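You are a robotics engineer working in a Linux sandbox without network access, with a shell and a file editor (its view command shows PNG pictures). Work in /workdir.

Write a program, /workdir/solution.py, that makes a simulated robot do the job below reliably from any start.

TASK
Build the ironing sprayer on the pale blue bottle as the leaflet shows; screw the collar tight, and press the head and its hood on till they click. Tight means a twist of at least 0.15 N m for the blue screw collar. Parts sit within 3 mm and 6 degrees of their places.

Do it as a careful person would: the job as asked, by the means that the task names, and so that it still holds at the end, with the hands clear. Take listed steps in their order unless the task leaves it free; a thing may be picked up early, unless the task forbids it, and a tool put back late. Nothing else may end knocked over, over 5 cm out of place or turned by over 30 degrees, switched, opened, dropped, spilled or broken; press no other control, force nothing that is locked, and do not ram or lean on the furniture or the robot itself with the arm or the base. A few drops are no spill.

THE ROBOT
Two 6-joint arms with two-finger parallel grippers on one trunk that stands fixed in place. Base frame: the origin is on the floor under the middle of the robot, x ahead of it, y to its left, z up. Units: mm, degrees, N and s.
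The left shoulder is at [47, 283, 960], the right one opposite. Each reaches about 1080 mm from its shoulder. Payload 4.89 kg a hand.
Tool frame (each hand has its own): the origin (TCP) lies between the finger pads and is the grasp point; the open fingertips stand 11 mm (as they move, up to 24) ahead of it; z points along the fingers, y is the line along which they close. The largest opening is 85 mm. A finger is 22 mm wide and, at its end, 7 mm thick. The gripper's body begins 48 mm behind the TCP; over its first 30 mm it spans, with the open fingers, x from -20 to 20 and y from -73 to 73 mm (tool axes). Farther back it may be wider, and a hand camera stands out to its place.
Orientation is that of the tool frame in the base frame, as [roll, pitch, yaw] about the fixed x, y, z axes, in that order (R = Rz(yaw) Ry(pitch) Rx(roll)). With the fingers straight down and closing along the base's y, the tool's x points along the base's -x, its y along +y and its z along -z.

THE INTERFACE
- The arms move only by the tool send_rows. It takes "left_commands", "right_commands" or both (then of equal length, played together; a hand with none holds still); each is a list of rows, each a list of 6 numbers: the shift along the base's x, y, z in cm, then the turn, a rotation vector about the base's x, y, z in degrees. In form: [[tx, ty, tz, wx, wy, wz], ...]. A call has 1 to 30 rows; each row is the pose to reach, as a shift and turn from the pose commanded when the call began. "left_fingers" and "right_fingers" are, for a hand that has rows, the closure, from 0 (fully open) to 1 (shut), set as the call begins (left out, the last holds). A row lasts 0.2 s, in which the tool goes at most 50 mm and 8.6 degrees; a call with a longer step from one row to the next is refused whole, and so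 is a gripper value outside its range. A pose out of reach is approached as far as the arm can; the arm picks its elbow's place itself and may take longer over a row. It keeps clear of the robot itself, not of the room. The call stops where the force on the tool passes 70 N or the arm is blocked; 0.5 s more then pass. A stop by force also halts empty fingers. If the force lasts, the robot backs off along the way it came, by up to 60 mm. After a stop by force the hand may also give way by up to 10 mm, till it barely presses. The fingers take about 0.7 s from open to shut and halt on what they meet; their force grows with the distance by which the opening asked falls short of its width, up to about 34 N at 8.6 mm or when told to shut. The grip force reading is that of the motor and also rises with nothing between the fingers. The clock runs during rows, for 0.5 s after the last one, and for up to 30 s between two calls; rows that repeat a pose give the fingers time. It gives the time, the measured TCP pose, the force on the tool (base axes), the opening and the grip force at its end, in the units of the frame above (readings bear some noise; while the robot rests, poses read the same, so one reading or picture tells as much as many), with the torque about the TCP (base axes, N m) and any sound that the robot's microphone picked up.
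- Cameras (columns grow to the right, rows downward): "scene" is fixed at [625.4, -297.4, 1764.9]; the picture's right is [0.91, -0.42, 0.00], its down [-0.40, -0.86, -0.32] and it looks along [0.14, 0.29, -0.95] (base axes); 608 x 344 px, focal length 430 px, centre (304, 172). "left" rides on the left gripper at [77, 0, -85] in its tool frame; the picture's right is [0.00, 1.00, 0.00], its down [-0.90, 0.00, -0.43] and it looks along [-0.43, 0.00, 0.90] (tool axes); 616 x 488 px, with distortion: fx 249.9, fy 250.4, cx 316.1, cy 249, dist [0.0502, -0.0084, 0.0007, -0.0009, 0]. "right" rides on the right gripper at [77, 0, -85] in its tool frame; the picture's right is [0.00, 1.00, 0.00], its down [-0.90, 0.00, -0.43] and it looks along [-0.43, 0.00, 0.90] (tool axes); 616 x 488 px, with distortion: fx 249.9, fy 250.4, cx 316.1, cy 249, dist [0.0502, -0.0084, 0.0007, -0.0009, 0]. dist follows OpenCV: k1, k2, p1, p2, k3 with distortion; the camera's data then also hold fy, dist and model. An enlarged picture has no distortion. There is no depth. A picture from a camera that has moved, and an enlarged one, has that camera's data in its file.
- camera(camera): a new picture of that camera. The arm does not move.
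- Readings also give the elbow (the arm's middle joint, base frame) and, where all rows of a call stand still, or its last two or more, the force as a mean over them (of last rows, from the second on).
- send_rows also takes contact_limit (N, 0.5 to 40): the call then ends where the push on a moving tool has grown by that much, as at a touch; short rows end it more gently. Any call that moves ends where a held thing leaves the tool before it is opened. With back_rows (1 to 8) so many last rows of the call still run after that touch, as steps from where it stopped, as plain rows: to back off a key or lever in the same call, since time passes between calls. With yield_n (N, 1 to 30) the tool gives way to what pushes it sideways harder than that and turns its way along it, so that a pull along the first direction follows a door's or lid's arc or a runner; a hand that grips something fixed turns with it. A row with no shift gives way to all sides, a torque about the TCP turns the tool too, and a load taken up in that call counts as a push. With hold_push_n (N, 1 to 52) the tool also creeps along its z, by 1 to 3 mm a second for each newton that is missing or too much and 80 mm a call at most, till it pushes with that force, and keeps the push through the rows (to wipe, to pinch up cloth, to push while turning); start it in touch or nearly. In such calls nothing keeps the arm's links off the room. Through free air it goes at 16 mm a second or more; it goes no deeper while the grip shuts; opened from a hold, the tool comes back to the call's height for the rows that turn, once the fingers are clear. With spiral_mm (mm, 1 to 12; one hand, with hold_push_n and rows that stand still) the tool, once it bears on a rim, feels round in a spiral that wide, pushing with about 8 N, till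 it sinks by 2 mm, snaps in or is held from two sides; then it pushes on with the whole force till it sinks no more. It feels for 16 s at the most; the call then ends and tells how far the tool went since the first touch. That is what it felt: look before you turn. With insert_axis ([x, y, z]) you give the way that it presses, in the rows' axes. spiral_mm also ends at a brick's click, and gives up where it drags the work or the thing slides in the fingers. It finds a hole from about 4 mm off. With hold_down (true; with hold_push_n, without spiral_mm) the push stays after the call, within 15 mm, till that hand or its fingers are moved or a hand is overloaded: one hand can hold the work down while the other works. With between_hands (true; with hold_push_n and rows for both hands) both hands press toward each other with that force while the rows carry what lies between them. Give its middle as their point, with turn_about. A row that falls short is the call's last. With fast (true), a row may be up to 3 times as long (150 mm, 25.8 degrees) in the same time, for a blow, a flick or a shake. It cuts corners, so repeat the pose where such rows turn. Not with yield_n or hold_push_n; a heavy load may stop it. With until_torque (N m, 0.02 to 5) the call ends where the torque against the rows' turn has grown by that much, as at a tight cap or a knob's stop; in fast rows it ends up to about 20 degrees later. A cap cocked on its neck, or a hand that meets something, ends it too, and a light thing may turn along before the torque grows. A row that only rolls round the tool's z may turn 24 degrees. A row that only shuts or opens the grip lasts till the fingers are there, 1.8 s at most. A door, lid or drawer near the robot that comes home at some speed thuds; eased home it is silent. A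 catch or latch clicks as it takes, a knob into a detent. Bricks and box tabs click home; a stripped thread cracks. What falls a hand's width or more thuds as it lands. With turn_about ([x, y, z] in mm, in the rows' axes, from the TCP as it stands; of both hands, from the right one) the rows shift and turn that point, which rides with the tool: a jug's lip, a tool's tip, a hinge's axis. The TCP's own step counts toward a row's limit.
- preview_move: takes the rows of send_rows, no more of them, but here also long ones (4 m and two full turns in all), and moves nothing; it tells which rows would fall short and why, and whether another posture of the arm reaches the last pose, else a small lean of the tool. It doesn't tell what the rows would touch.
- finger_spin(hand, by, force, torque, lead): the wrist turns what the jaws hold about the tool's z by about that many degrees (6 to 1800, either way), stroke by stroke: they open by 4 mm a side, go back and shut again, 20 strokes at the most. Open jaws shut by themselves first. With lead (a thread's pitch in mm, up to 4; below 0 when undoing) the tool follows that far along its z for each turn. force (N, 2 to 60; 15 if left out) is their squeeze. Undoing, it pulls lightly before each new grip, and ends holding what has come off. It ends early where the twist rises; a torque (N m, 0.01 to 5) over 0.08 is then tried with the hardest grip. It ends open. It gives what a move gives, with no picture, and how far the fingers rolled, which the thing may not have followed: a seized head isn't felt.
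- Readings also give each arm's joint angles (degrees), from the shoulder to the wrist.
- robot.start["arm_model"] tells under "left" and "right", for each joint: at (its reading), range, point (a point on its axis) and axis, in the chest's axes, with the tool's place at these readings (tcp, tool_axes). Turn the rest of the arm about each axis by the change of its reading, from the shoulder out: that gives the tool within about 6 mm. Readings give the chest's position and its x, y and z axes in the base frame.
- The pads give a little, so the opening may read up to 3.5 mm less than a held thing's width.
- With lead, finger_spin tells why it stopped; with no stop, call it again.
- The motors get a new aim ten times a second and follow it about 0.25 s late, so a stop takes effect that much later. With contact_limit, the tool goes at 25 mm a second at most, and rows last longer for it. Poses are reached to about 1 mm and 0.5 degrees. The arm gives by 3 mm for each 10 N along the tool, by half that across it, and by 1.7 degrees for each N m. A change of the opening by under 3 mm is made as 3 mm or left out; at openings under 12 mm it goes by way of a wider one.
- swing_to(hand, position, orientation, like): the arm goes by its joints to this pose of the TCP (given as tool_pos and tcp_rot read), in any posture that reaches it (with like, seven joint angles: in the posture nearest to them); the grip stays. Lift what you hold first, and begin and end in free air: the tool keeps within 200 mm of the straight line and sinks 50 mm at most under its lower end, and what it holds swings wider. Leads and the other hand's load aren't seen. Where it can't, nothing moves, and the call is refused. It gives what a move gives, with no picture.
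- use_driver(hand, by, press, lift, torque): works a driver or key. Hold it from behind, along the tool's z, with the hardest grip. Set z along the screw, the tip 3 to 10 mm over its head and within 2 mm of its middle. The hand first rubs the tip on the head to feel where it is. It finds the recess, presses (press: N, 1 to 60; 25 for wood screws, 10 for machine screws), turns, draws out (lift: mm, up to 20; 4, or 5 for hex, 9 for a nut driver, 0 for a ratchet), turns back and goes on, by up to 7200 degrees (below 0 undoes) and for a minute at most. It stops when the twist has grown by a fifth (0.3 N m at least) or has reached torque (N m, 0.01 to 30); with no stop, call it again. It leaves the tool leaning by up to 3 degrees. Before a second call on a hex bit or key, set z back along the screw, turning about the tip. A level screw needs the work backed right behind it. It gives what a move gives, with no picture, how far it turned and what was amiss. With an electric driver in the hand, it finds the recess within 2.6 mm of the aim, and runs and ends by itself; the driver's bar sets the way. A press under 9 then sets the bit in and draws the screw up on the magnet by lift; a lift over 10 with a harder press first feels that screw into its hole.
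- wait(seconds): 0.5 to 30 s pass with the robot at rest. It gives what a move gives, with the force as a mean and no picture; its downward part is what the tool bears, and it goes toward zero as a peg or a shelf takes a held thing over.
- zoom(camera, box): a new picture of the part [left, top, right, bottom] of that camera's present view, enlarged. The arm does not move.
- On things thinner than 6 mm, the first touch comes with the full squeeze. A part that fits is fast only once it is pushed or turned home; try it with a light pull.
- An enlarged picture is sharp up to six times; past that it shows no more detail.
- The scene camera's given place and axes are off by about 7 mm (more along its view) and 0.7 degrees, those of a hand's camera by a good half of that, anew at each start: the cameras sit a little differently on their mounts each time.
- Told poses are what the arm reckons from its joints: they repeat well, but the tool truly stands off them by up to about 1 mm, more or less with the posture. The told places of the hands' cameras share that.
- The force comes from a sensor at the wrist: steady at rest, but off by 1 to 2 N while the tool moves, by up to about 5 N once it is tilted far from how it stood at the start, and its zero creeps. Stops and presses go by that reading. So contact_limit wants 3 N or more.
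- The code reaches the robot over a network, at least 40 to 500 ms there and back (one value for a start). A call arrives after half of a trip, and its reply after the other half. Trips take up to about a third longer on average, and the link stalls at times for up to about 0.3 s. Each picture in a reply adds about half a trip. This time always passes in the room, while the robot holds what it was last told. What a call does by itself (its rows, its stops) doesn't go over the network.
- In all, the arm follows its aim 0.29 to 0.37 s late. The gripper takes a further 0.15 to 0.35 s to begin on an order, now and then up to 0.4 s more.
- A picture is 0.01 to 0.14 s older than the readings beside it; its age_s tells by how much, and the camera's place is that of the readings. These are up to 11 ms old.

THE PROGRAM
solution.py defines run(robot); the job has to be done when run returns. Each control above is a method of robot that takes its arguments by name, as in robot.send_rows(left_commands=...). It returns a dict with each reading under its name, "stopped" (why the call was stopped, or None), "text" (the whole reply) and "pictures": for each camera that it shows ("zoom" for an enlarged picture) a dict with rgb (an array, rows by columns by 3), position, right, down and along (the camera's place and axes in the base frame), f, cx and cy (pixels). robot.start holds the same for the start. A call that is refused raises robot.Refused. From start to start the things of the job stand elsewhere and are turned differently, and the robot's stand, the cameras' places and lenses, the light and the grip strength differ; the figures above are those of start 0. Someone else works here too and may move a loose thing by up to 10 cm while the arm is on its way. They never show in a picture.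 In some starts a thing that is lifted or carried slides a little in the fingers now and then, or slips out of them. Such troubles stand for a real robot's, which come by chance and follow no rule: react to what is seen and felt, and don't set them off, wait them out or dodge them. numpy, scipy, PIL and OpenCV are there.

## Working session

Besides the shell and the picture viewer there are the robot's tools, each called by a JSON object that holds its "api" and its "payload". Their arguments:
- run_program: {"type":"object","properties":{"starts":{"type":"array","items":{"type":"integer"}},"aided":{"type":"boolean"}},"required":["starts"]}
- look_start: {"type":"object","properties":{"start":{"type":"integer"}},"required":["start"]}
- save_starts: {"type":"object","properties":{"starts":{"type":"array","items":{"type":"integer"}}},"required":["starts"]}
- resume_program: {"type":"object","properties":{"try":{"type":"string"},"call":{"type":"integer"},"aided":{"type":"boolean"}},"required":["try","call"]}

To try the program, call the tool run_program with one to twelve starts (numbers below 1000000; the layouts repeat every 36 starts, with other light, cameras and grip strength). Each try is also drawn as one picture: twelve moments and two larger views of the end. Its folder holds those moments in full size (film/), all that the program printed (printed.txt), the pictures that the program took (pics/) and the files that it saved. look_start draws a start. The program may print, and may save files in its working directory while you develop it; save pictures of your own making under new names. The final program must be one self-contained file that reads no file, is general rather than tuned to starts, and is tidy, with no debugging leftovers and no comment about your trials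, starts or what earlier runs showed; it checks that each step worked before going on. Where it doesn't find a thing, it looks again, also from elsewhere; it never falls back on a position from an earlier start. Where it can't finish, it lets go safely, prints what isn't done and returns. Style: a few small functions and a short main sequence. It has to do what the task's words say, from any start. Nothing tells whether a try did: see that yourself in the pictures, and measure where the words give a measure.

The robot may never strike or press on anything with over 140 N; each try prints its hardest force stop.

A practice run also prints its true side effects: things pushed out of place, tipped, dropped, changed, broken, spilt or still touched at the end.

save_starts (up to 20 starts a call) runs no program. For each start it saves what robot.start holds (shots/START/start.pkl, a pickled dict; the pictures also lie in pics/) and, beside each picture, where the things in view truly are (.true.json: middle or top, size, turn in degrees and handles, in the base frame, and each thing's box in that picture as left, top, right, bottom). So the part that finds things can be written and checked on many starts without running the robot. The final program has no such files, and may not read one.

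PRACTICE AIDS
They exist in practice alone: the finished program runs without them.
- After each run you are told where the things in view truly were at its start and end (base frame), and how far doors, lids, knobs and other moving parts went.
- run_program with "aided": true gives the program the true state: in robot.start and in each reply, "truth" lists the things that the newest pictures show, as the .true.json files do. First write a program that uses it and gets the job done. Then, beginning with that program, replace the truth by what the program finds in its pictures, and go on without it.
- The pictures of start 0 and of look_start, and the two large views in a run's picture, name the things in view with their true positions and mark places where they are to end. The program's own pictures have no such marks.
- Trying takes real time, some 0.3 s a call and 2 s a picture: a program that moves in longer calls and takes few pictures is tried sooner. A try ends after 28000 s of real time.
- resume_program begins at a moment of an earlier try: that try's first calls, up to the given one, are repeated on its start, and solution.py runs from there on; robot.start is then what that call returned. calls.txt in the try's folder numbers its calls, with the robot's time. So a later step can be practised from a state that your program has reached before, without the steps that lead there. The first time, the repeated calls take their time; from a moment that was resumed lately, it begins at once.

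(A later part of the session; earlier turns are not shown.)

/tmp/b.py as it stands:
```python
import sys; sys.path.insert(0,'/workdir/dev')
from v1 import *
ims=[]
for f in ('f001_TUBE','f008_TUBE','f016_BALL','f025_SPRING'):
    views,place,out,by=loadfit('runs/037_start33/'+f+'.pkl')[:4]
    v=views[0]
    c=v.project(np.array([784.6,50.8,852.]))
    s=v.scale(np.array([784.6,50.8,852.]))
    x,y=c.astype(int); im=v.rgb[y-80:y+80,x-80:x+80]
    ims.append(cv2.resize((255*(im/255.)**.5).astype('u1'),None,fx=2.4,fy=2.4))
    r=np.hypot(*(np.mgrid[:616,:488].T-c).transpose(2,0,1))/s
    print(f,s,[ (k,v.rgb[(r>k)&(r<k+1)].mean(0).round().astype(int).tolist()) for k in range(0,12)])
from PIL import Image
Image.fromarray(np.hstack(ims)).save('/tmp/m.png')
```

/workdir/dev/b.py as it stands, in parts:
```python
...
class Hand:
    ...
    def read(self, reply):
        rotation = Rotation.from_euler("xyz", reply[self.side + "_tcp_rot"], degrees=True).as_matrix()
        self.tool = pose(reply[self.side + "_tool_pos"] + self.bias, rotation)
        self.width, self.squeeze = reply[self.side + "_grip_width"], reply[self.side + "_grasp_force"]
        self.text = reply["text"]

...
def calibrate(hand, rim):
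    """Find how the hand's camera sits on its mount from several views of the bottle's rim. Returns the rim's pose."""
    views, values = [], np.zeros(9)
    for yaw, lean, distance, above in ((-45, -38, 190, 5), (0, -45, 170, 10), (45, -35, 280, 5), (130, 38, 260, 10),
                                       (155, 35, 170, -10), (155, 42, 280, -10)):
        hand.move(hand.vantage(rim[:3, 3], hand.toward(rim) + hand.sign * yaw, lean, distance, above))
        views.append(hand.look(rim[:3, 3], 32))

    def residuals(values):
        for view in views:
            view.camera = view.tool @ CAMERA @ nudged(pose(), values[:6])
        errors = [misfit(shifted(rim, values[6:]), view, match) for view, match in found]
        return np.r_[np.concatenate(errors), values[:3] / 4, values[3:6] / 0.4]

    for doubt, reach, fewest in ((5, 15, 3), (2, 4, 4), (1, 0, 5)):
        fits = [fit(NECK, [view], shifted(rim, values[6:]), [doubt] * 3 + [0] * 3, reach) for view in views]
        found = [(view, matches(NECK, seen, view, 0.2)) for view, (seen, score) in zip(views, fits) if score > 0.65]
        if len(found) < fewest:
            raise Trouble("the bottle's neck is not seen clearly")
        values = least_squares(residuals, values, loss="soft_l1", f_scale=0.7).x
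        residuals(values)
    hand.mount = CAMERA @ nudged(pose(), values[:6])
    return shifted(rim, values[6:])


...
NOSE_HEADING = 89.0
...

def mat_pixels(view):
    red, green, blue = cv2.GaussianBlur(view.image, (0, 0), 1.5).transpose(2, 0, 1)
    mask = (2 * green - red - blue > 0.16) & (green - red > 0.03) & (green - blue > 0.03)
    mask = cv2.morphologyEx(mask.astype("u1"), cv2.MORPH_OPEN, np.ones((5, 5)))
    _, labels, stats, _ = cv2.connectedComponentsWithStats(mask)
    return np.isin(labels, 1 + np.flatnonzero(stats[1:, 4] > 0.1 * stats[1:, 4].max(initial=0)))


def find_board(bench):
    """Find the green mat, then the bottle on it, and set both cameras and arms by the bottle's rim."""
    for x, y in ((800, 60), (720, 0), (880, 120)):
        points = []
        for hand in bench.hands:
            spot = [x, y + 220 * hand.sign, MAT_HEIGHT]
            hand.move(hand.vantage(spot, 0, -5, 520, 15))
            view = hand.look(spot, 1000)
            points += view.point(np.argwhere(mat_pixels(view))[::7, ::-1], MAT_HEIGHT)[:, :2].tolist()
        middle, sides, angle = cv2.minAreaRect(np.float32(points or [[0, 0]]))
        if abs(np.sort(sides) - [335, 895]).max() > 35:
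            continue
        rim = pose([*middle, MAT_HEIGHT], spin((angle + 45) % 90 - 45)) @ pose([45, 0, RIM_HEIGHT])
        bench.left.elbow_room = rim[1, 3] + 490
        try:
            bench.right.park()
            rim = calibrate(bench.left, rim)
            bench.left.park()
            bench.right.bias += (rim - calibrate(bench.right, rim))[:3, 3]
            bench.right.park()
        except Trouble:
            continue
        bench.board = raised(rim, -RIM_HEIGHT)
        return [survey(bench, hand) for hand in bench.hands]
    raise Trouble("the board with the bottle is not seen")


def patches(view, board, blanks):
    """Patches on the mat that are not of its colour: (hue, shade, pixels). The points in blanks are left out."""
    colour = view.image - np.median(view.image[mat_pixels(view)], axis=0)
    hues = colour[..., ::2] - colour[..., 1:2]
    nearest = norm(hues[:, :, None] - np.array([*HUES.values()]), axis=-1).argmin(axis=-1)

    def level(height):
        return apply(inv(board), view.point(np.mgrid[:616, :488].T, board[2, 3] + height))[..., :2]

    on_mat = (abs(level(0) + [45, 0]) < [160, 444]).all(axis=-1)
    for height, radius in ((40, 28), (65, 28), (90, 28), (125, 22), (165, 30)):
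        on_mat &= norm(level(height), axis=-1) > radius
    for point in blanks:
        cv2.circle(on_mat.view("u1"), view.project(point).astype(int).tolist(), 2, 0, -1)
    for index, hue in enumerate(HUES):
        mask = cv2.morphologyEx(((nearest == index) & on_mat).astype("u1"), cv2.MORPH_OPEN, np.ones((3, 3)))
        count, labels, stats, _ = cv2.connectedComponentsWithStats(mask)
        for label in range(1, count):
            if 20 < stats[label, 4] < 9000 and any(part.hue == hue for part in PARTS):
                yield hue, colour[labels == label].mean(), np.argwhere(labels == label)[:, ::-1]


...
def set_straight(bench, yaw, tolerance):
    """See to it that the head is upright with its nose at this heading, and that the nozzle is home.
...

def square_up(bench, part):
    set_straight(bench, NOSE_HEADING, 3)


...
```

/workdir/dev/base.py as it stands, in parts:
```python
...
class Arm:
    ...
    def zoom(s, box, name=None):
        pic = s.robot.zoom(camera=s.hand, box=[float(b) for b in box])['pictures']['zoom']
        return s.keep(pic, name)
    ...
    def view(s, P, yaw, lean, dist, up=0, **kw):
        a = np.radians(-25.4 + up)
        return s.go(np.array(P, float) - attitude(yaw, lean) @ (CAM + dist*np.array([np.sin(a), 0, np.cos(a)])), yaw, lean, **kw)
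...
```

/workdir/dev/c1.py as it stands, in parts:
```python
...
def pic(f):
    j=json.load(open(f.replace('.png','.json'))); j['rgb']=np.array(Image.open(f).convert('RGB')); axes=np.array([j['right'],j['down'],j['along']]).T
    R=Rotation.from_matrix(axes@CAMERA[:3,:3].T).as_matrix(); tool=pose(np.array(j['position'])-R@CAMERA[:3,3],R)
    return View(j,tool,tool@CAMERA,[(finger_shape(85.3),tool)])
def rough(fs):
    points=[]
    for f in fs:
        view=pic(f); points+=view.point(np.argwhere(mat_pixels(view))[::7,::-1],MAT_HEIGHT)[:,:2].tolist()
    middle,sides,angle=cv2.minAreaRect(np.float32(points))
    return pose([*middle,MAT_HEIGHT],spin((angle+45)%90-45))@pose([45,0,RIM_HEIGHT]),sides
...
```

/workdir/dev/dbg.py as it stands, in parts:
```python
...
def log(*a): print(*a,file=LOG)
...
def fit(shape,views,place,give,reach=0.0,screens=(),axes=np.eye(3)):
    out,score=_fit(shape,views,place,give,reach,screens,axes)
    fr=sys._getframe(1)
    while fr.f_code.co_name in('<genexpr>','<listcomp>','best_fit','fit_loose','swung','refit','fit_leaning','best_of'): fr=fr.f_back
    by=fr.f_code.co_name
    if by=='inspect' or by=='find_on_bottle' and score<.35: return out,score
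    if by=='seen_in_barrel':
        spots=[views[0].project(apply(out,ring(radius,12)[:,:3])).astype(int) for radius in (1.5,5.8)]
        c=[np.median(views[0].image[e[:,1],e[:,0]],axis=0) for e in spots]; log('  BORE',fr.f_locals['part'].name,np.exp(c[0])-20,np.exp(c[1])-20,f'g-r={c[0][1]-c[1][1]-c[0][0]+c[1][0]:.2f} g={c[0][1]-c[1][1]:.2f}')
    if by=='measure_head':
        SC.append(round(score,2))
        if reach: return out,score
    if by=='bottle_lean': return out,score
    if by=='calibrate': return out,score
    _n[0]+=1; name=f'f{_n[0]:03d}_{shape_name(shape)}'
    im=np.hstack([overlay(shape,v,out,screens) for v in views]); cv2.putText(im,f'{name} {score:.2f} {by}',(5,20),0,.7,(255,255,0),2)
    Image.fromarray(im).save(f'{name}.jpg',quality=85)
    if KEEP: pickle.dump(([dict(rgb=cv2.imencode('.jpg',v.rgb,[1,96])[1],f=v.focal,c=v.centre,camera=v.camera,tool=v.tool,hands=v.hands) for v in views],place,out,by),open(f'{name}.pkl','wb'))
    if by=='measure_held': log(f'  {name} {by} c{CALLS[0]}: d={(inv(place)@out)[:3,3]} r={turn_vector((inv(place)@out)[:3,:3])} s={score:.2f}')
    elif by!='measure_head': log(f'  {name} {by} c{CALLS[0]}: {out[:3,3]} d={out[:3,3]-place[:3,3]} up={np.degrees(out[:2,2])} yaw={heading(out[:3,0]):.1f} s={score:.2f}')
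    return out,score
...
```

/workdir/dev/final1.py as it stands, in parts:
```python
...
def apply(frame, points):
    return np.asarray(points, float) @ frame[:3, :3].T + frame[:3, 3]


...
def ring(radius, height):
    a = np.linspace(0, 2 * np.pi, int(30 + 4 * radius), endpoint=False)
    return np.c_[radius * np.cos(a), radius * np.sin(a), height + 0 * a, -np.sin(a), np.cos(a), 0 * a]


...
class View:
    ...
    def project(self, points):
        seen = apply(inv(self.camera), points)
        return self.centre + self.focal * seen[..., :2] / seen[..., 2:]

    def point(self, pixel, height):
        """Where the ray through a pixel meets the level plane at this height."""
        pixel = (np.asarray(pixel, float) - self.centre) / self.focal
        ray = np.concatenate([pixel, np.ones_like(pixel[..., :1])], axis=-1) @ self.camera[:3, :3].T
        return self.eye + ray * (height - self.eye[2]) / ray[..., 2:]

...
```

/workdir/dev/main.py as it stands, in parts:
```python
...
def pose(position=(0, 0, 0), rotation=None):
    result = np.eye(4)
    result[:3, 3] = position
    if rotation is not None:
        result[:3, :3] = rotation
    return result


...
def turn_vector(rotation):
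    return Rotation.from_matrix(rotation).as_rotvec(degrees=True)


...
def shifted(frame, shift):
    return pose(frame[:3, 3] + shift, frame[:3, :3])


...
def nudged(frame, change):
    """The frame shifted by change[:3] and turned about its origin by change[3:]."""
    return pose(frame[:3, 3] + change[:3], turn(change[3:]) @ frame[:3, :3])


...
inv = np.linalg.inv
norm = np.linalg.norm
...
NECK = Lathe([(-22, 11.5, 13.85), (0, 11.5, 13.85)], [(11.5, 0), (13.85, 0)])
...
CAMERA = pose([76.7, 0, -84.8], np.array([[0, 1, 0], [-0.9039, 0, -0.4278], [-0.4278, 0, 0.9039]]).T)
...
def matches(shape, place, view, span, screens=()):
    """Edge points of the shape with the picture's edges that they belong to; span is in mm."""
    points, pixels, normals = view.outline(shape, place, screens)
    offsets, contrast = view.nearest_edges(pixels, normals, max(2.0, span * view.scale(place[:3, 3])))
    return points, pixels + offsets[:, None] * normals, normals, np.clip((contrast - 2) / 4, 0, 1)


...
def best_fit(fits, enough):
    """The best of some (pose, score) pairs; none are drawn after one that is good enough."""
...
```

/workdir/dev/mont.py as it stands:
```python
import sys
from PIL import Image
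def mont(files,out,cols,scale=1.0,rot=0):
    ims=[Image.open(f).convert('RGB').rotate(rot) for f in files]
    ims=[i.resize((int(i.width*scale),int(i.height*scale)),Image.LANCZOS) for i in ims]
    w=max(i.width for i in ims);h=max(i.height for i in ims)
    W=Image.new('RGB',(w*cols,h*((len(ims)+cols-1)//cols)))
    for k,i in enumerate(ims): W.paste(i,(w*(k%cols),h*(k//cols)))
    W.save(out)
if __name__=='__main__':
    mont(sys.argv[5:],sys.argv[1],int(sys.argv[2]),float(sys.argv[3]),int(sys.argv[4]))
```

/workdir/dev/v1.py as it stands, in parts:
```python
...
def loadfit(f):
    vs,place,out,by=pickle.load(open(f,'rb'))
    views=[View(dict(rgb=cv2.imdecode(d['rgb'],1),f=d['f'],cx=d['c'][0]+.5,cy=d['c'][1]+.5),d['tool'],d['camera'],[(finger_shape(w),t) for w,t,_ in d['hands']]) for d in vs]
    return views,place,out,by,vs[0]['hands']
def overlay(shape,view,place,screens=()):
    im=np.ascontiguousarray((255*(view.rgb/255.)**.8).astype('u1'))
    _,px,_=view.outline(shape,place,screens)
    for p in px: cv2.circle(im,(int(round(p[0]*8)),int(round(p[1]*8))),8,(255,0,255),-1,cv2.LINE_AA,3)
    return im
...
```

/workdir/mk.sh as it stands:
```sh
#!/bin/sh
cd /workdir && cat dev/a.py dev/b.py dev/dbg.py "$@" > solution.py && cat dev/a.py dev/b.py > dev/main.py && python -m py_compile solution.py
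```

View /tmp/m.png

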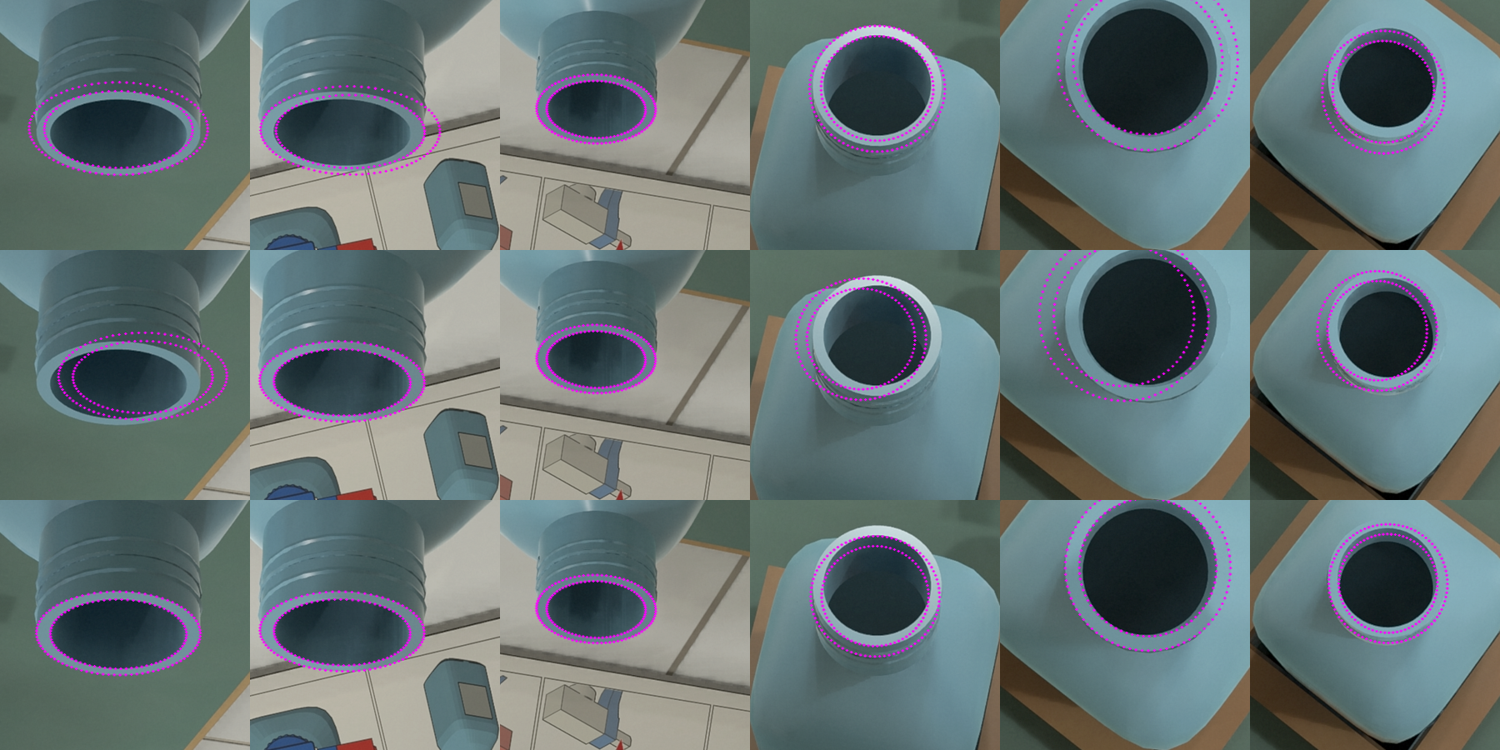

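```bash
cd /workdir
python - <<'P'
s=open('dev/b.py').read()
old=s[s.index("    for doubt, reach, fewest in ((5, 15, 3)"):s.index("        found = [(view, matches(NECK")]
new='''    def neck_in(view, doubt, reach):
        guess = shifted(rim, values[6:])
        starts = [shifted(guess, depth * doubt * view.camera[:3, 2]) for depth in (0, 1.5, -1.5, 3, -3, 4.5, -4.5)]
        return best_fit((fit(NECK, [view], start, [doubt] * 3 + [0] * 3, reach) for start in starts), 0.9)

    for doubt, reach, fewest in ((5, 18, 2), (3, 9, 3), (2, 4, 4), (1, 0, 5)):
        fits = [neck_in(view, doubt, reach) for view in views]
'''
s=s.replace(old,new)
s=s.replace("def square_up(bench, part):\n    set_straight(bench, NOSE_HEADING, 3)","def square_up(bench, part):\n    set_straight(bench, NOSE_HEADING, 2.2)")
open('dev/b.py','w').write(s)
P
sed -i "s/'fit_leaning','best_of')/'fit_leaning','best_of','neck_in')/" dev/dbg.py; ./mk.sh
cat > dev/c2.py <<'P'
from c1 import *
import main
rng=np.random.default_rng(int(sys.argv[1])); C0=CAMERA.copy()
class H:
    sign=1
    def __init__(s,views): s.views=iter(views)
    def move(s,*a): pass
    def vantage(s,*a): pass
    def toward(s,*a): return 0
    def look(s,*a): return next(s.views)
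for run in sys.argv[2:]:
    fs=sorted(glob.glob(f'{run}/pics/*zoom.png'))
    rim,sides=rough(fs[:2]); line=f'{run[5:]} '
    for side,part in (('L',fs[2:8]),('R',fs[8:14])):
        if '155' in run and side=='R': continue
        views=[pic(f) for f in part]; out=[]
        for k in range(3):
            ch=np.zeros(6) if k==0 else np.r_[rng.normal(0,3.5,2),(12,-12)[k-1],rng.normal(0,.5,3)]
            main.CAMERA=C0 if k==0 else m0@nudged(pose(),ch)
            for v in views: v.camera=v.tool@main.CAMERA
            h=H(views); t=time.time()
            try: r=calibrate(h,shifted(rim,(k>0)*rng.normal(0,3,3)*[1,1,0]))
            except Trouble: line+=f' FAIL{ch}'; continue
            if k==0: m0,r0=h.mount,r; line+=f'\n   {side} {r[:3,3]} {(inv(C0)@m0)[:3,3]} {turn_vector((inv(C0)@m0)[:3,:3])} {time.time()-t:.0f}s'
            else: line+=f' d={norm((r-r0)[:3,3]):.2f}/{norm((h.mount-m0)[:3,3]):.2f}'
    print(line,flush=True)
P
(python dev/c2.py 1 runs/058_start15[0-5] > /tmp/o1 2>&1 & python dev/c2.py 2 runs/058_start14[4-9] > /tmp/o2 2>&1; wait); cat /tmp/o1 /tmp/o2
```

```text
058_start150 
   L [885.05  50.78 886.83] [ 0.75  2.28 -6.85] [ 0.1  -0.21  0.18] 17s d=0.00/0.00 d=0.00/0.00
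   R [884.85  50.16 886.93] [-2.53 -2.1   5.93] [-0.25 -0.08  0.36] 8s d=0.00/0.00 d=0.00/0.00
058_start151 
   L [885.79  49.27 886.86] [ 1.71  0.13 -2.36] [ 0.24  0.61 -0.12] 11s d=0.00/0.00 d=0.00/0.00
   R [885.    49.07 887.5 ] [-1.72  4.07  1.37] [ 0.37 -0.46  0.04] 8s d=0.00/0.00 d=0.00/0.00
058_start152 
   L [934.03  48.78 886.25] [0.51 0.32 5.12] [-0.28  0.26 -0.13] 10s d=0.00/0.00 d=0.00/0.00
   R [934.93  50.   886.91] [-1.6  -1.42  9.36] [-0.37  0.22 -0.07] 13s d=0.00/0.00 d=0.00/0.00
058_start153 
   L [835.71 148.89 886.32] [ 3.1  -0.18 -2.7 ] [0.26 0.14 0.09] 18s d=0.00/0.00 d=0.00/0.00
   R [835.43 149.   887.26] [-4.04 -0.09  2.9 ] [ 0.56 -0.18 -0.29] 12s d=0.00/0.00 d=0.00/0.00
058_start154 
   L [834.21   0.49 886.1 ] [0.32 1.62 7.54] [ 0.21 -0.16 -0.29] 19s d=0.00/0.00 d=0.00/0.00
   R [834.62   0.12 887.05] [-2.94 -0.13  2.83] [ 0.18 -0.08 -0.33] 8s d=0.00/0.00 d=0.00/0.00
058_start155 
   L [836.22  -0.71 886.18] [ -1.52   0.63 -10.34] [-0.35  0.38 -0.28] 21s d=0.00/0.00 d=0.00/0.00
058_start144 
   L [834.94   0.34 885.93] [ 1.89 -2.76  0.5 ] [ 0.1  -0.41  0.18] 6s d=0.00/0.00 d=0.00/0.00
   R [834.66   0.08 886.64] [-0.77  1.76  1.19] [-0.61 -0.03  0.75] 18s d=0.00/0.00 d=0.00/0.00
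058_start145 
   L [785.09  98.61 885.78] [ 2.51 -0.54  0.2 ] [-0.19 -0.22 -0.3 ] 10s d=0.00/0.00 d=0.00/0.00
   R [785.03  99.64 886.7 ] [-1.03 -0.54  3.85] [0.21 0.08 0.2 ] 9s d=0.00/0.00 d=0.00/0.00
058_start146 
   L [885.31  50.68 886.31] [-2.4   3.86 -4.21] [-0.07  0.05  0.41] 9s d=0.00/0.00 d=0.00/0.00
   R [885.    49.99 886.92] [ 2.73  0.08 -7.58] [-0.4  -0.05 -0.63] 12s d=0.00/0.00 d=0.00/0.00
058_start147 
   L [884.63 100.15 886.12] [-0.09 -2.06 -2.24] [0.3  0.34 0.26] 11s d=0.00/0.00 d=0.00/0.00
   R [885.22  99.83 887.19] [ 0.66 -1.01 -2.06] [-0.13  0.52 -0.22] 7s d=0.00/0.00 d=0.00/0.00
058_start148 
   L [884.52  99.06 884.9 ] [ 0.39 -2.01  5.14] [ 0.42 -0.17 -0.42] 12s d=0.00/0.00 d=0.00/0.00
   R [884.44 101.09 886.49] [-1.06  1.08  0.02] [-0.05  0.11  0.05] 13s d=0.00/0.00 d=0.00/0.00
058_start149 
   L [785.34  -0.77 887.16] [-3.92  5.5  -0.78] [ 0.18  0.25 -0.14] 11s d=0.00/0.00 d=0.00/0.00
   R [784.8   -0.33 885.63] [-2.05 -3.99  1.68] [ 0.06 -0.12 -0.09] 7s d=0.00/0.00 d=0.00/0.00
```

```bash
cd /workdir; ls shots | sort -n | tr '\n' ' '; ls shots/0 shots/0/pics; df -h /workdir | tail -1
```

```text
0 1 2 3 4 5 6 7 8 9 10 11 12 13 14 15 16 17 18 19 20 21 22 23 24 25 26 27 28 29 30 31 32 33 34 35 shots/0:
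pics
start.pkl

shots/0/pics:
000_left.json
000_left.png
000_left.true.json
000_right.json
000_right.png
000_right.true.json
000_scene.json
000_scene.png
000_scene.true.json
/dev/vda        252G  8.7G   73G  11% /
```

{"api": "save_starts", "payload": {"starts": [300,301,302,303,304,305,306,307,308,309,310,311,312,313,314,315,316,317,318,319]}}

```text
shots/300: start.pkl, pics/000_scene.true.json, pics/000_right.true.json, pics/000_left.true.json
shots/301: start.pkl, pics/000_scene.true.json, pics/000_right.true.json, pics/000_left.true.json
shots/302: start.pkl, pics/000_scene.true.json, pics/000_right.true.json, pics/000_left.true.json
shots/303: start.pkl, pics/000_scene.true.json, pics/000_right.true.json, pics/000_left.true.json
shots/304: start.pkl, pics/000_scene.true.json, pics/000_right.true.json, pics/000_left.true.json
shots/305: start.pkl, pics/000_scene.true.json, pics/000_right.true.json, pics/000_left.true.json
shots/306: start.pkl, pics/000_scene.true.json, pics/000_right.true.json, pics/000_left.true.json
shots/307: start.pkl, pics/000_scene.true.json, pics/000_right.true.json, pics/000_left.true.json
shots/308: start.pkl, pics/000_scene.true.json, pics/000_right.true.json, pics/000_left.true.json
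shots/309: start.pkl, pics/000_scene.true.json, pics/000_right.true.json, pics/000_left.true.json
shots/310: start.pkl, pics/000_scene.true.json, pics/000_right.true.json, pics/000_left.true.json
shots/311: start.pkl, pics/000_scene.true.json, pics/000_right.true.json, pics/000_left.true.json
shots/312: start.pkl, pics/000_scene.true.json, pics/000_right.true.json, pics/000_left.true.json
shots/313: start.pkl, pics/000_scene.true.json, pics/000_right.true.json, pics/000_left.true.json
shots/314: start.pkl, pics/000_scene.true.json, pics/000_right.true.json, pics/000_left.true.json
shots/315: start.pkl, pics/000_scene.true.json, pics/000_right.true.json, pics/000_left.true.json
shots/316: start.pkl, pics/000_scene.true.json, pics/000_right.true.json, pics/000_left.true.json
shots/317: start.pkl, pics/000_scene.true.json, pics/000_right.true.json, pics/000_left.true.json
shots/318: start.pkl, pics/000_scene.true.json, pics/000_right.true.json, pics/000_left.true.json
shots/319: start.pkl, pics/000_scene.true.json, pics/000_right.true.json, pics/000_left.true.json
```

```bash
cd /workdir; cat > dev/c3.py <<'P'
from c1 import *
import re,os
rows=[]; seen=set()
def stats(v,B):
    g=np.mgrid[-190:100:6,-430:431:6].reshape(2,-1).T; pts=np.c_[g+B,np.full(len(g),762.)]
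    c=apply(inv(v.camera),pts); px=v.project(pts); ok=(c[:,2]>0)&(px>5).all(1)&(px<[610,330]).all(1)
    if ok.sum()<300: return
    px=px[ok].astype(int); col=cv2.GaussianBlur(v.image,(0,0),1.5)[px[:,1],px[:,0]]; r,g_,b=col.T
    return [np.median(2*g_-r-b),np.median(g_-r),np.median(g_-b),np.exp(np.median(g_))-20,v.grain*1000,np.percentile(2*g_-r-b,20)]
LAY={}
for xy,ls in {(785,0):(5,24,27),(785,50):(33,),(785,100):(1,19),(785,150):(22,26),(835,0):(0,10,11,21,31),(835,50):(25,),(835,100):(23,28,32,34,35),(835,150):(9,13,20,30),(885,0):(14,15,16),(885,50):(2,6,7),(885,100):(3,4,18),(885,150):(12,),(935,0):(29,),(935,50):(8,17)}.items():
    for l in ls: LAY[l]=xy
for run in sorted(glob.glob('runs/0[2-5]*'),reverse=True):
    s=int(run.split('start')[1]); fs=sorted(glob.glob(f'{run}/pics/*zoom.png'))[:2]
    if s in seen or len(fs)<2 or not fs[0].endswith('002_zoom.png'): continue
    seen.add(s)
    for k,f in enumerate(fs):
        x=stats(pic(f),LAY[s%36])
        if x: rows.append([s,k,*x])
R=np.array(rows); print(len(seen),'starts')
for j,n in enumerate(['2g-r-b','g-r','g-b','bright','grain','p20']):
    c=R[:,2+j]; o=np.argsort(c); print(n,f'mean {c.mean():.3f} sd {c.std():.3f}','low',[(int(R[i,0]),round(c[i],3).item()) for i in o[:4]],'high',[(int(R[i,0]),round(c[i],3).item()) for i in o[-4:]])
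P
python dev/c3.py
```

```text
75 starts
2g-r-b mean 0.301 sd 0.022 low [(152, 0.231), (148, 0.254), (92, 0.255), (3, 0.257)] high [(80, 0.342), (65, 0.347), (2, 0.348), (113, 0.349)]
g-r mean 0.171 sd 0.029 low [(92, 0.101), (82, 0.105), (76, 0.105), (55, 0.109)] high [(152, 0.231), (2, 0.236), (80, 0.244), (112, 0.25)]
g-b mean 0.131 sd 0.031 low [(112, 0.039), (152, 0.059), (48, 0.063), (152, 0.064)] high [(97, 0.187), (77, 0.189), (117, 0.191), (77, 0.2)]
bright mean 99.680 sd 13.679 low [(1, 69.035), (33, 78.514), (78, 79.066), (50, 79.61)] high [(146, 126.733), (154, 127.191), (24, 148.079), (80, 158.466)]
grain mean 6.110 sd 1.255 low [(24, 3.474), (154, 3.762), (14, 3.806), (27, 3.981)] high [(1, 9.382), (144, 9.653), (82, 9.721), (97, 10.258)]
p20 mean 0.283 sd 0.021 low [(152, 0.211), (3, 0.239), (148, 0.239), (92, 0.24)] high [(80, 0.321), (8, 0.321), (2, 0.331), (113, 0.333)]
```

```bash
cd /workdir; cat > dev/c4.py <<'P'
from c1 import *
LAY={}
for xy,ls in {(785,0):(5,24,27),(785,50):(33,),(785,100):(1,19),(785,150):(22,26),(835,0):(0,10,11,21,31),(835,50):(25,),(835,100):(23,28,32,34,35),(835,150):(9,13,20,30),(885,0):(14,15,16),(885,50):(2,6,7),(885,100):(3,4,18),(885,150):(12,),(935,0):(29,),(935,50):(8,17)}.items():
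    for l in ls: LAY[l]=xy
def big(mask):
    mask=cv2.morphologyEx(mask.astype("u1"),cv2.MORPH_OPEN,np.ones((5,5)))
    _,labels,stats,_=cv2.connectedComponentsWithStats(mask)
    return np.isin(labels,1+np.flatnonzero(stats[1:,4]>0.1*stats[1:,4].max(initial=0)))
def fixed(t0,t1,t2):
    def f(im):
        r,g,b=im.transpose(2,0,1); return big((2*g-r-b>t0)&(g-r>t1)&(g-b>t2))
    return f
def adaptive(t0,rad):
    def f(im):
        h=im[...,::2]-im[...,1:2]
        first=big((h.sum(-1)<-t0)&(h.max(-1)<0.05))
        if not first.any(): return first
        return big(norm(h-np.median(h[first],axis=0),axis=-1)<rad)
    return f
M={'old':fixed(.16,.03,.03),'rel':fixed(.16,-.02,-.03),'ad10':adaptive(.16,.1),'ad12':adaptive(.16,.12),'ad14':adaptive(.16,.14)}
if __name__=='__main__':
  seen=set(); res={k:[] for k in M}; rng=np.random.default_rng(0)
  for run in sorted(glob.glob('runs/0[2-5]*'),reverse=True):
    s=int(run.split('start')[1]); fs=sorted(glob.glob(f'{run}/pics/*zoom.png'))[:2]
    if s in seen or len(fs)<2 or not fs[0].endswith('002_zoom.png'): continue
    seen.add(s); vs=[pic(f) for f in fs]; ims=[cv2.GaussianBlur(v.image,(0,0),1.5) for v in vs]
    for trial in range(4):
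        casts=[(trial>0)*rng.normal(0,.025,3).astype('f4') for _ in vs]
        for k,f in M.items():
            pts=[]
            for v,im,c in zip(vs,ims,casts): pts+=v.point(np.argwhere(f(im+c))[::7,::-1],762.)[:,:2].tolist()
            m,sides,a=cv2.minAreaRect(np.float32(pts or [[0,0]]))
            res[k].append([s,trial,*(np.array(m)+[45,0]-LAY[s%36]),*(np.sort(sides)-[335,895]),(a+45)%90-45])
  for k,r in res.items():
    r=np.array(r); bad=(abs(r[:,4:6]).max(1)>35)|(abs(r[:,2:4]).max(1)>12)|(abs(r[:,6])>1.2)
    print(k,'bad plain',r[bad&(r[:,1]==0),0],'bad cast',r[bad&(r[:,1]>0),0],'mean',r[~bad,2:].mean(0),'sd',r[~bad,2:].std(0))
P
python dev/c4.py
```

```text
old bad plain [] bad cast [154. 150. 145. 145. 137. 120. 118.  80.  75.  48.   8.   3.  24.  13.   0.  35.] mean [ 0.59 -1.15 -4.05 -5.27 -0.02] sd [3.15 4.26 4.64 8.79 0.19]
rel bad plain [] bad cast [155. 154. 151. 150. 147. 145. 145. 137. 120. 118. 118.  97.  85.  80.  78.  75.  72.  65.  50.  50.  48.   8.   3.  24.  13.  21.   0.  35.  26.  19.  14.] mean [ 0.77 -0.97 -1.55 -2.87 -0.03] sd [3.05 4.16 4.42 8.31 0.18]
ad10 bad plain [] bad cast [154. 150. 147. 145. 145. 120. 118.  97.  80.  75.  65.  50.  48.   8.   3.  13.  21.   0.  35.  19.  14.] mean [-0.2  -1.23 -7.63 -8.83 -0.02] sd [2.97 4.07 3.85 7.64 0.18]
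ad12 bad plain [] bad cast [154. 150. 147. 145. 145. 120. 118.  97.  80.  75.  65.  50.  48.   8.   3.  13.  21.   0.  35.  19.  14.] mean [ 0.07 -1.19 -6.17 -7.1  -0.01] sd [2.89 4.18 3.91 7.94 0.17]
ad14 bad plain [] bad cast [150. 147. 145. 145. 120. 118.  97.  80.  75.  65.  50.  48.   8.   3.  13.  21.   0.  35.  19.  14.] mean [ 0.47 -1.22 -4.52 -5.53 -0.  ] sd [2.93 4.22 3.92 8.09 0.17]
```

```bash
cd /workdir; sed -i "s/casts=\[(trial>0)\*rng.normal(0,.025,3).astype('f4') for _ in vs\]/casts=[((trial>0)*(rng.normal(0,.035)*np.array([1,0,-1])+[0,rng.normal(0,.008),0])).astype('f4') for _ in vs]/; s/^M={.*/M={'old':fixed(.16,.03,.03),'rel':fixed(.16,-.02,-.03),'rel18':fixed(.18,-.02,-.03),'ad10':adaptive(.18,.1),'ad12':adaptive(.18,.12)}/" dev/c4.py; python dev/c4.py
```

```text
old bad plain [] bad cast [137. 125.] mean [ 0.34 -1.03 -4.43 -5.57 -0.02] sd [2.98 4.22 4.51 8.12 0.18]
rel bad plain [] bad cast [125. 125.] mean [ 0.55 -0.78 -1.91 -3.1  -0.02] sd [2.89 4.11 4.03 7.58 0.18]
rel18 bad plain [] bad cast [125. 125. 125.] mean [ 0.22 -0.69 -2.95 -4.26 -0.01] sd [2.92 4.03 3.91 7.38 0.17]
ad10 bad plain [] bad cast [] mean [-0.14 -1.15 -7.64 -8.72 -0.01] sd [2.95 4.17 3.83 7.6  0.18]
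ad12 bad plain [] bad cast [] mean [ 0.1  -1.14 -6.18 -7.2  -0.01] sd [2.91 4.19 3.93 7.77 0.17]
```

```bash
cd /workdir
python - <<'P'
s=open('dev/b.py').read()
old=s[s.index("def mat_pixels(view):"):s.index("def find_board")]
new='''def hues_of(colours):
    return colours[..., ::2] - colours[..., 1:2]


def large_areas(mask):
    mask = cv2.morphologyEx(mask.astype("u1"), cv2.MORPH_OPEN, np.ones((5, 5)))
    _, labels, stats, _ = cv2.connectedComponentsWithStats(mask)
    return np.isin(labels, 1 + np.flatnonzero(stats[1:, 4] > 0.1 * stats[1:, 4].max(initial=0)))


def mat_pixels(view):
    """The large greenish areas tell which hue the mat has in this camera."""
    hues = hues_of(cv2.GaussianBlur(view.image, (0, 0), 1.5))
    greenish = large_areas((hues.sum(axis=-1) < -0.17) & (hues.max(axis=-1) < 0.05))
    return large_areas(norm(hues - np.median(hues[greenish], axis=0), axis=-1) < 0.12)


'''
s=s.replace(old,new)
s=s.replace('''    hues = colour[..., ::2] - colour[..., 1:2]
    nearest = norm(hues[:, :, None] - np.array''','''    nearest = norm(hues_of(colour)[:, :, None] - np.array''')
s=s.replace("abs(np.sort(sides) - [335, 895]).max() > 35","abs(np.sort(sides) - [330, 890]).max() > 42")
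open('dev/b.py','w').write(s)
P
./mk.sh
python - <<'P'
import glob,re,numpy as np,collections
D=collections.defaultdict(list); S=collections.defaultdict(list)
for f in sorted(glob.glob('/workdir/runs/0[3-5]*/log.txt')):
    run=f.split('/')[3]; L=open(f).read().split('\n'); part=''
    best={}
    for i,l in enumerate(L):
        m=re.match(r'== (\w+) ?([a-z ]*) c',l)
        if m and m[2]: part=m[2]
        m=re.match(r'  BORE ([a-z ]+) \[.*g-r=(\S+) g=(\S+)',l)
        if m: D[m[1]].append((float(m[2]) if m[1]=='dip tube' else float(m[3]),run))
        m=re.match(r'  f\d+_\w+ (\w+) (c\d+):.* s=([\d.]+)',l)
        if m and int(run[:3])>=46: k=(m[1],part,m[2]); best[k]=max(best.get(k,0),float(m[3]))
    for (a,p,c),v in best.items(): S[a,p].append((v,run[:3]+'_'+run[9:]))
for k,v in D.items():
    v.sort(); x=np.array([a for a,_ in v]); print(k,len(v),np.percentile(x,[5,50,95]),v[:6],v[-6:])
for k,v in sorted(S.items()):
    v.sort(); print(k,len(v),'med',v[len(v)//2][0],' '.join(f'{a}:{r}' for a,r in v[:4]))
P
```

```text
spring 48 [-1.106 -0.01   0.05 ] [(-1.16, '047_start21'), (-1.12, '042_start27'), (-1.12, '052_start113'), (-1.08, '051_start105'), (-1.06, '051_start89'), (-0.03, '049_start40')] [(0.04, '050_start80'), (0.04, '051_start96'), (0.05, '049_start48'), (0.05, '050_start74'), (0.05, '050_start82'), (0.05, '051_start102')]
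dip tube 53 [-0.02 -0.01  0.  ] [(-0.03, '050_start78'), (-0.03, '052_start130'), (-0.02, '039_start24'), (-0.02, '049_start40'), (-0.02, '049_start50'), (-0.02, '049_start65')] [(0.0, '051_start90'), (0.0, '051_start92'), (-0.0, '052_start117'), (0.0, '052_start125'), (0.01, '050_start75'), (0.01, '050_start76')]
ball 48 [0.26 0.96 1.  ] [(-0.1, '051_start89'), (-0.1, '052_start113'), (-0.09, '052_start113'), (0.91, '049_start50'), (0.92, '052_start111'), (0.93, '050_start72')] [(0.99, '050_start73'), (0.99, '051_start102'), (1.0, '039_start24'), (1.0, '049_start60'), (1.0, '050_start77'), (1.03, '050_start80')]
('collar_height', 'collar') 295 med 0.81 0.29:051_94 0.3:051_94 0.32:051_94 0.59:050_78
('find_axis', 'ball') 39 med 0.86 0.73:050_81 0.74:052_110 0.75:049_48 0.76:049_70
('find_axis', 'barrel') 45 med 0.99 0.79:046_21 0.81:051_92 0.84:051_94 0.85:049_65
('find_axis', 'bush') 39 med 0.88 0.81:049_45 0.83:052_113 0.84:047_21 0.84:051_92
('find_axis', 'collar') 40 med 0.83 0.7:050_73 0.71:049_45 0.71:052_113 0.72:051_89
('find_axis', 'dip tube') 45 med 0.92 0.72:051_102 0.72:051_85 0.75:046_21 0.86:050_82
('find_axis', 'head') 39 med 0.67 0.5:051_94 0.53:050_72 0.54:050_83 0.54:052_116
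('find_axis', 'piston') 40 med 0.91 0.77:050_73 0.83:050_82 0.85:052_110 0.86:050_78
('find_axis', 'seal') 45 med 0.87 0.73:049_50 0.76:051_96 0.81:046_21 0.81:049_45
('find_axis', 'spring') 40 med 0.93 0.79:051_105 0.85:050_80 0.86:047_21 0.86:050_82
('find_on_bottle', 'trigger') 4 med 0.42 0.41:051_85 0.42:052_116 0.42:052_116 0.43:052_116
('measure_held', 'ball') 39 med 0.95 0.65:049_70 0.7:049_48 0.7:051_84 0.75:051_87
('measure_held', 'barrel') 45 med 0.9 0.81:049_60 0.82:051_101 0.83:049_45 0.83:051_96
('measure_held', 'bush') 39 med 0.92 0.78:049_45 0.83:050_79 0.84:050_80 0.86:050_75
('measure_held', 'collar') 40 med 0.93 0.8:052_112 0.83:049_65 0.84:049_45 0.84:051_101
('measure_held', 'dip tube') 45 med 0.91 0.77:052_116 0.79:051_85 0.8:046_21 0.81:052_111
('measure_held', 'head') 39 med 0.88 0.76:051_94 0.78:050_83 0.82:051_105 0.83:049_50
('measure_held', 'hood') 56 med 0.85 0.7:051_105 0.75:050_76 0.75:050_77 0.76:051_89
('measure_held', 'nozzle') 174 med 0.88 0.72:051_105 0.74:050_74 0.75:049_40 0.75:050_76
('measure_held', 'piston') 40 med 0.71 0.63:050_74 0.63:050_83 0.65:050_75 0.66:049_40
('measure_held', 'seal') 45 med 0.92 0.77:051_89 0.8:051_101 0.82:052_137 0.83:050_75
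('measure_held', 'spring') 40 med 0.85 0.74:050_80 0.75:049_70 0.76:050_75 0.77:047_21
('measure_held', 'trigger') 166 med 0.83 0.49:048_21 0.5:048_21 0.53:048_21 0.53:048_21
('seen_in_barrel', 'ball') 42 med 0.94 0.84:050_81 0.84:052_113 0.86:052_113 0.89:051_92
('seen_in_barrel', 'dip tube') 45 med 0.94 0.87:046_21 0.88:051_92 0.9:049_50 0.9:049_60
('seen_in_barrel', 'spring') 40 med 0.95 0.87:051_101 0.88:050_81 0.89:051_92 0.9:047_21
('seen_on_neck', 'barrel') 45 med 0.8 0.75:049_45 0.77:050_74 0.77:052_112 0.77:052_120
('seen_on_neck', 'bush') 39 med 0.84 0.75:050_74 0.79:049_45 0.8:049_40 0.8:051_105
('seen_on_neck', 'collar') 40 med 0.82 0.71:050_74 0.76:049_70 0.76:050_83 0.76:051_105
('seen_on_neck', 'piston') 40 med 0.7 0.6:049_50 0.62:052_112 0.63:050_80 0.65:050_73
('seen_on_neck', 'seal') 45 med 0.94 0.89:051_89 0.91:049_45 0.91:052_120 0.92:049_40
('take', 'ball') 53 med 0.67 0.42:052_113 0.48:051_105 0.53:049_50 0.53:050_75
('take', 'barrel') 52 med 0.94 0.05:050_83 0.85:046_21 0.85:050_75 0.85:051_92
('take', 'bush') 54 med 0.91 0.35:051_94 0.37:051_94 0.38:051_94 0.79:050_80
('take', 'collar') 66 med 0.79 0.16:052_130 0.26:050_81 0.57:050_81 0.61:049_70
('take', 'dip tube') 51 med 0.99 0.59:046_21 0.8:051_85 0.81:046_21 0.82:051_102
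('take', 'head') 45 med 0.96 0.63:050_83 0.68:050_73 0.71:050_75 0.74:051_94
('take', 'hood') 108 med 0.93 0.09:051_97 0.14:049_40 0.14:050_79 0.17:052_116
('take', 'nozzle') 50 med 0.98 0.78:051_101 0.83:051_102 0.83:051_105 0.83:051_84
('take', 'piston') 41 med 0.74 0.67:051_101 0.67:051_105 0.69:051_96 0.7:049_45
('take', 'seal') 48 med 0.99 0.76:051_89 0.93:052_110 0.94:046_21 0.94:051_84
('take', 'spring') 110 med 0.77 0.65:046_21 0.67:046_21 0.67:046_21 0.67:046_21
('take', 'trigger') 73 med 0.77 0.26:057_116 0.51:048_21 0.55:048_21 0.58:049_50
```

```bash
cd /workdir; for r in 052_start113 051_start105 049_start50 050_start75 050_start80; do grep -H 'BALL take' runs/$r/log.txt; done; python dev/mont.py /tmp/m.png 3 0.65 0 $(for r in 052_start113 051_start105 049_start50 050_start75 050_start80; do for f in $(grep 'BALL take' runs/$r/log.txt | awk '{print $1}'); do echo runs/$r/$f.jpg; done; done | head -9)
```

```text
runs/052_start113/log.txt:  f013_BALL take c141: [770.18 120.87 777.52] d=[-0.14  1.22  0.  ] up=[0. 0.] yaw=-30.1 s=0.42
runs/052_start113/log.txt:  f014_BALL take c154: [770.09 119.76 777.52] d=[-0.24  0.12  0.  ] up=[0. 0.] yaw=-30.1 s=0.82
runs/051_start105/log.txt:  f013_BALL take c135: [770.   171.02 777.47] d=[-0.23  1.14  0.  ] up=[0. 0.] yaw=-30.1 s=0.48
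runs/049_start50/log.txt:  f015_BALL take c144: [870.21 122.32 778.71] d=[-0.54  1.42  0.  ] up=[0. 0.] yaw=-30.1 s=0.53
runs/050_start75/log.txt:  f013_BALL take c141: [869.05 220.12 777.6 ] d=[-0.73  0.01  0.  ] up=[0. 0.] yaw=-102.1 s=0.53
runs/050_start80/log.txt:  f013_BALL take c143: [921.29 170.4  777.93] d=[1.24 0.25 0.  ] up=[0. 0.] yaw=-30.0 s=0.60
```

View /tmp/m.png

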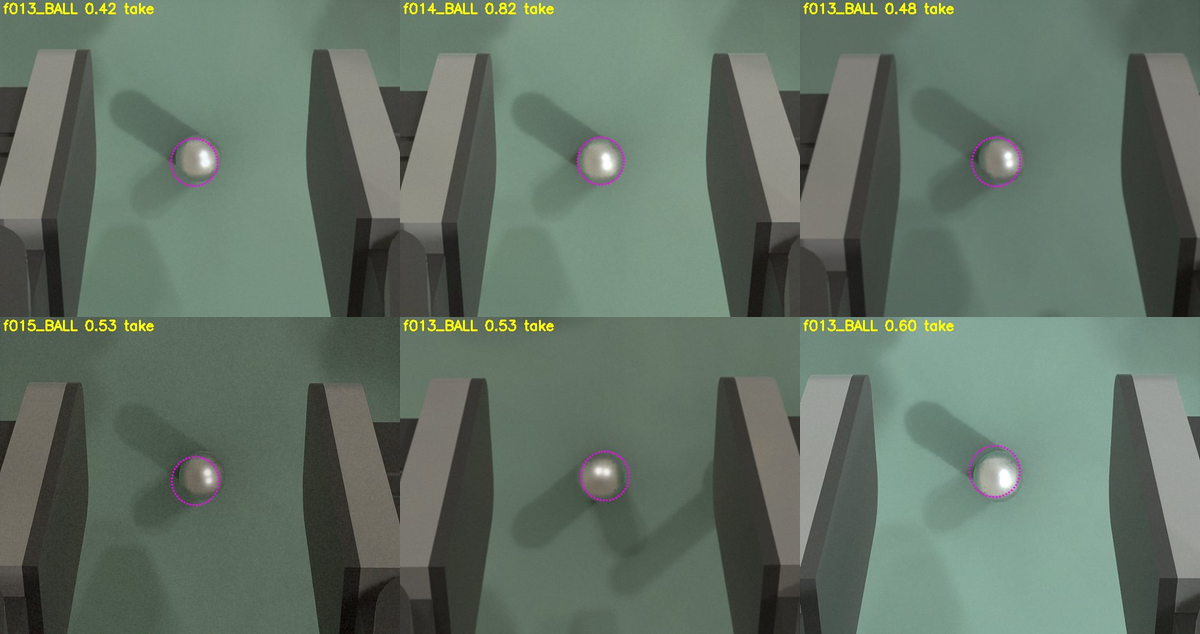

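```bash
cd /workdir; cat > dev/c5.py <<'P'
from v1 import *
import re
class B2(Ball):
    def __init__(s,radii): s.radius=4.3; s.radii=radii
    def edges(s,eye):
        facing=Rotation.align_vectors([eye-[0,0,s.radius]],[[0,0,1]])[0].as_matrix()
        o=np.vstack([ring(r,np.sqrt(s.radius**2-r*r)) for r in s.radii])
        return np.c_[o[:,:3]@facing.T+[0,0,s.radius],o[:,3:]@facing.T]
V={'one':B2([4.3]),'two3.1':B2([4.3,3.1]),'two3.3':B2([4.3,3.3]),'two3.5':B2([4.3,3.5]),'in3.3':B2([3.3])}
R={k:[] for k in V}; ims=[]
for f in sorted(glob.glob('runs/0[45]*/f*_BALL.pkl')):
    views,place,out,by,_=loadfit(f)
    if by!='take': continue
    ray=views[0].eye-place[:3,3]; ang=np.degrees(np.arccos(ray[2]/norm(ray)))
    for k,sh in V.items():
        p,s=fit(sh,views,place,[3,3,0,0,0,0],6); R[k].append([*(p-place)[:2,3],s,ang])
        if k=='two3.3' and len(R[k])%3==0: ims.append(cv2.resize(overlay(sh,views[0],p)[174:314,238:378],(200,200)))
for k,r in R.items():
    r=np.array(r); print(k,len(r),'mean',r[:,:2].mean(0),'sd',r[:,:2].std(0),'max',norm(r[:,:2],axis=1).max().round(2),'score',np.sort(r[:,2])[:5],np.median(r[:,2]).round(2))
print(np.sort(r[:,3])[[0,5,-5,-1]])
Image.fromarray(np.vstack([np.hstack(ims[i:i+6]) for i in (0,6,12)])).save('/tmp/m.png')
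P
python dev/c5.py
```

```text
one 53 mean [0.27 0.11] sd [0.66 0.64] max 3.0 score [0.51 0.53 0.54 0.54 0.54] 0.71
two3.1 53 mean [0.2  0.22] sd [0.56 0.55] max 2.64 score [0.51 0.55 0.56 0.56 0.61] 0.72
two3.3 53 mean [ 0.06 -0.01] sd [0.47 0.39] max 2.63 score [0.55 0.63 0.64 0.65 0.67] 0.77
two3.5 53 mean [ 0.08 -0.01] sd [0.43 0.42] max 2.46 score [0.55 0.62 0.63 0.64 0.64] 0.7
in3.3 53 mean [0.2  0.16] sd [0.61 0.47] max 3.63 score [0.58 0.6  0.6  0.63 0.64] 0.72
[ 1.15  1.85 12.61 14.61]Traceback (most recent call last):
  File "/workdir/dev/c5.py", line 21, in <module>
    Image.fromarray(np.vstack([np.hstack(ims[i:i+6]) for i in (0,6,12)])).save('/tmp/m.png')
                    ~~~~~~~~~^^^^^^^^^^^^^^^^^^^^^^^^^^^^^^^^^^^^^^^^^^^
    return _nx.concatenate(arrs, 0, dtype=dtype, casting=casting)
           ~~~~~~~~~~~~~~~^^^^^^^^^^^^^^^^^^^^^^^^^^^^^^^^^^^^^^^
ValueError: all the input array dimensions except for the concatenation axis must match exactly, but along dimension 1, the array at index 0 has size 1200 and the array at index 2 has size 1000
```

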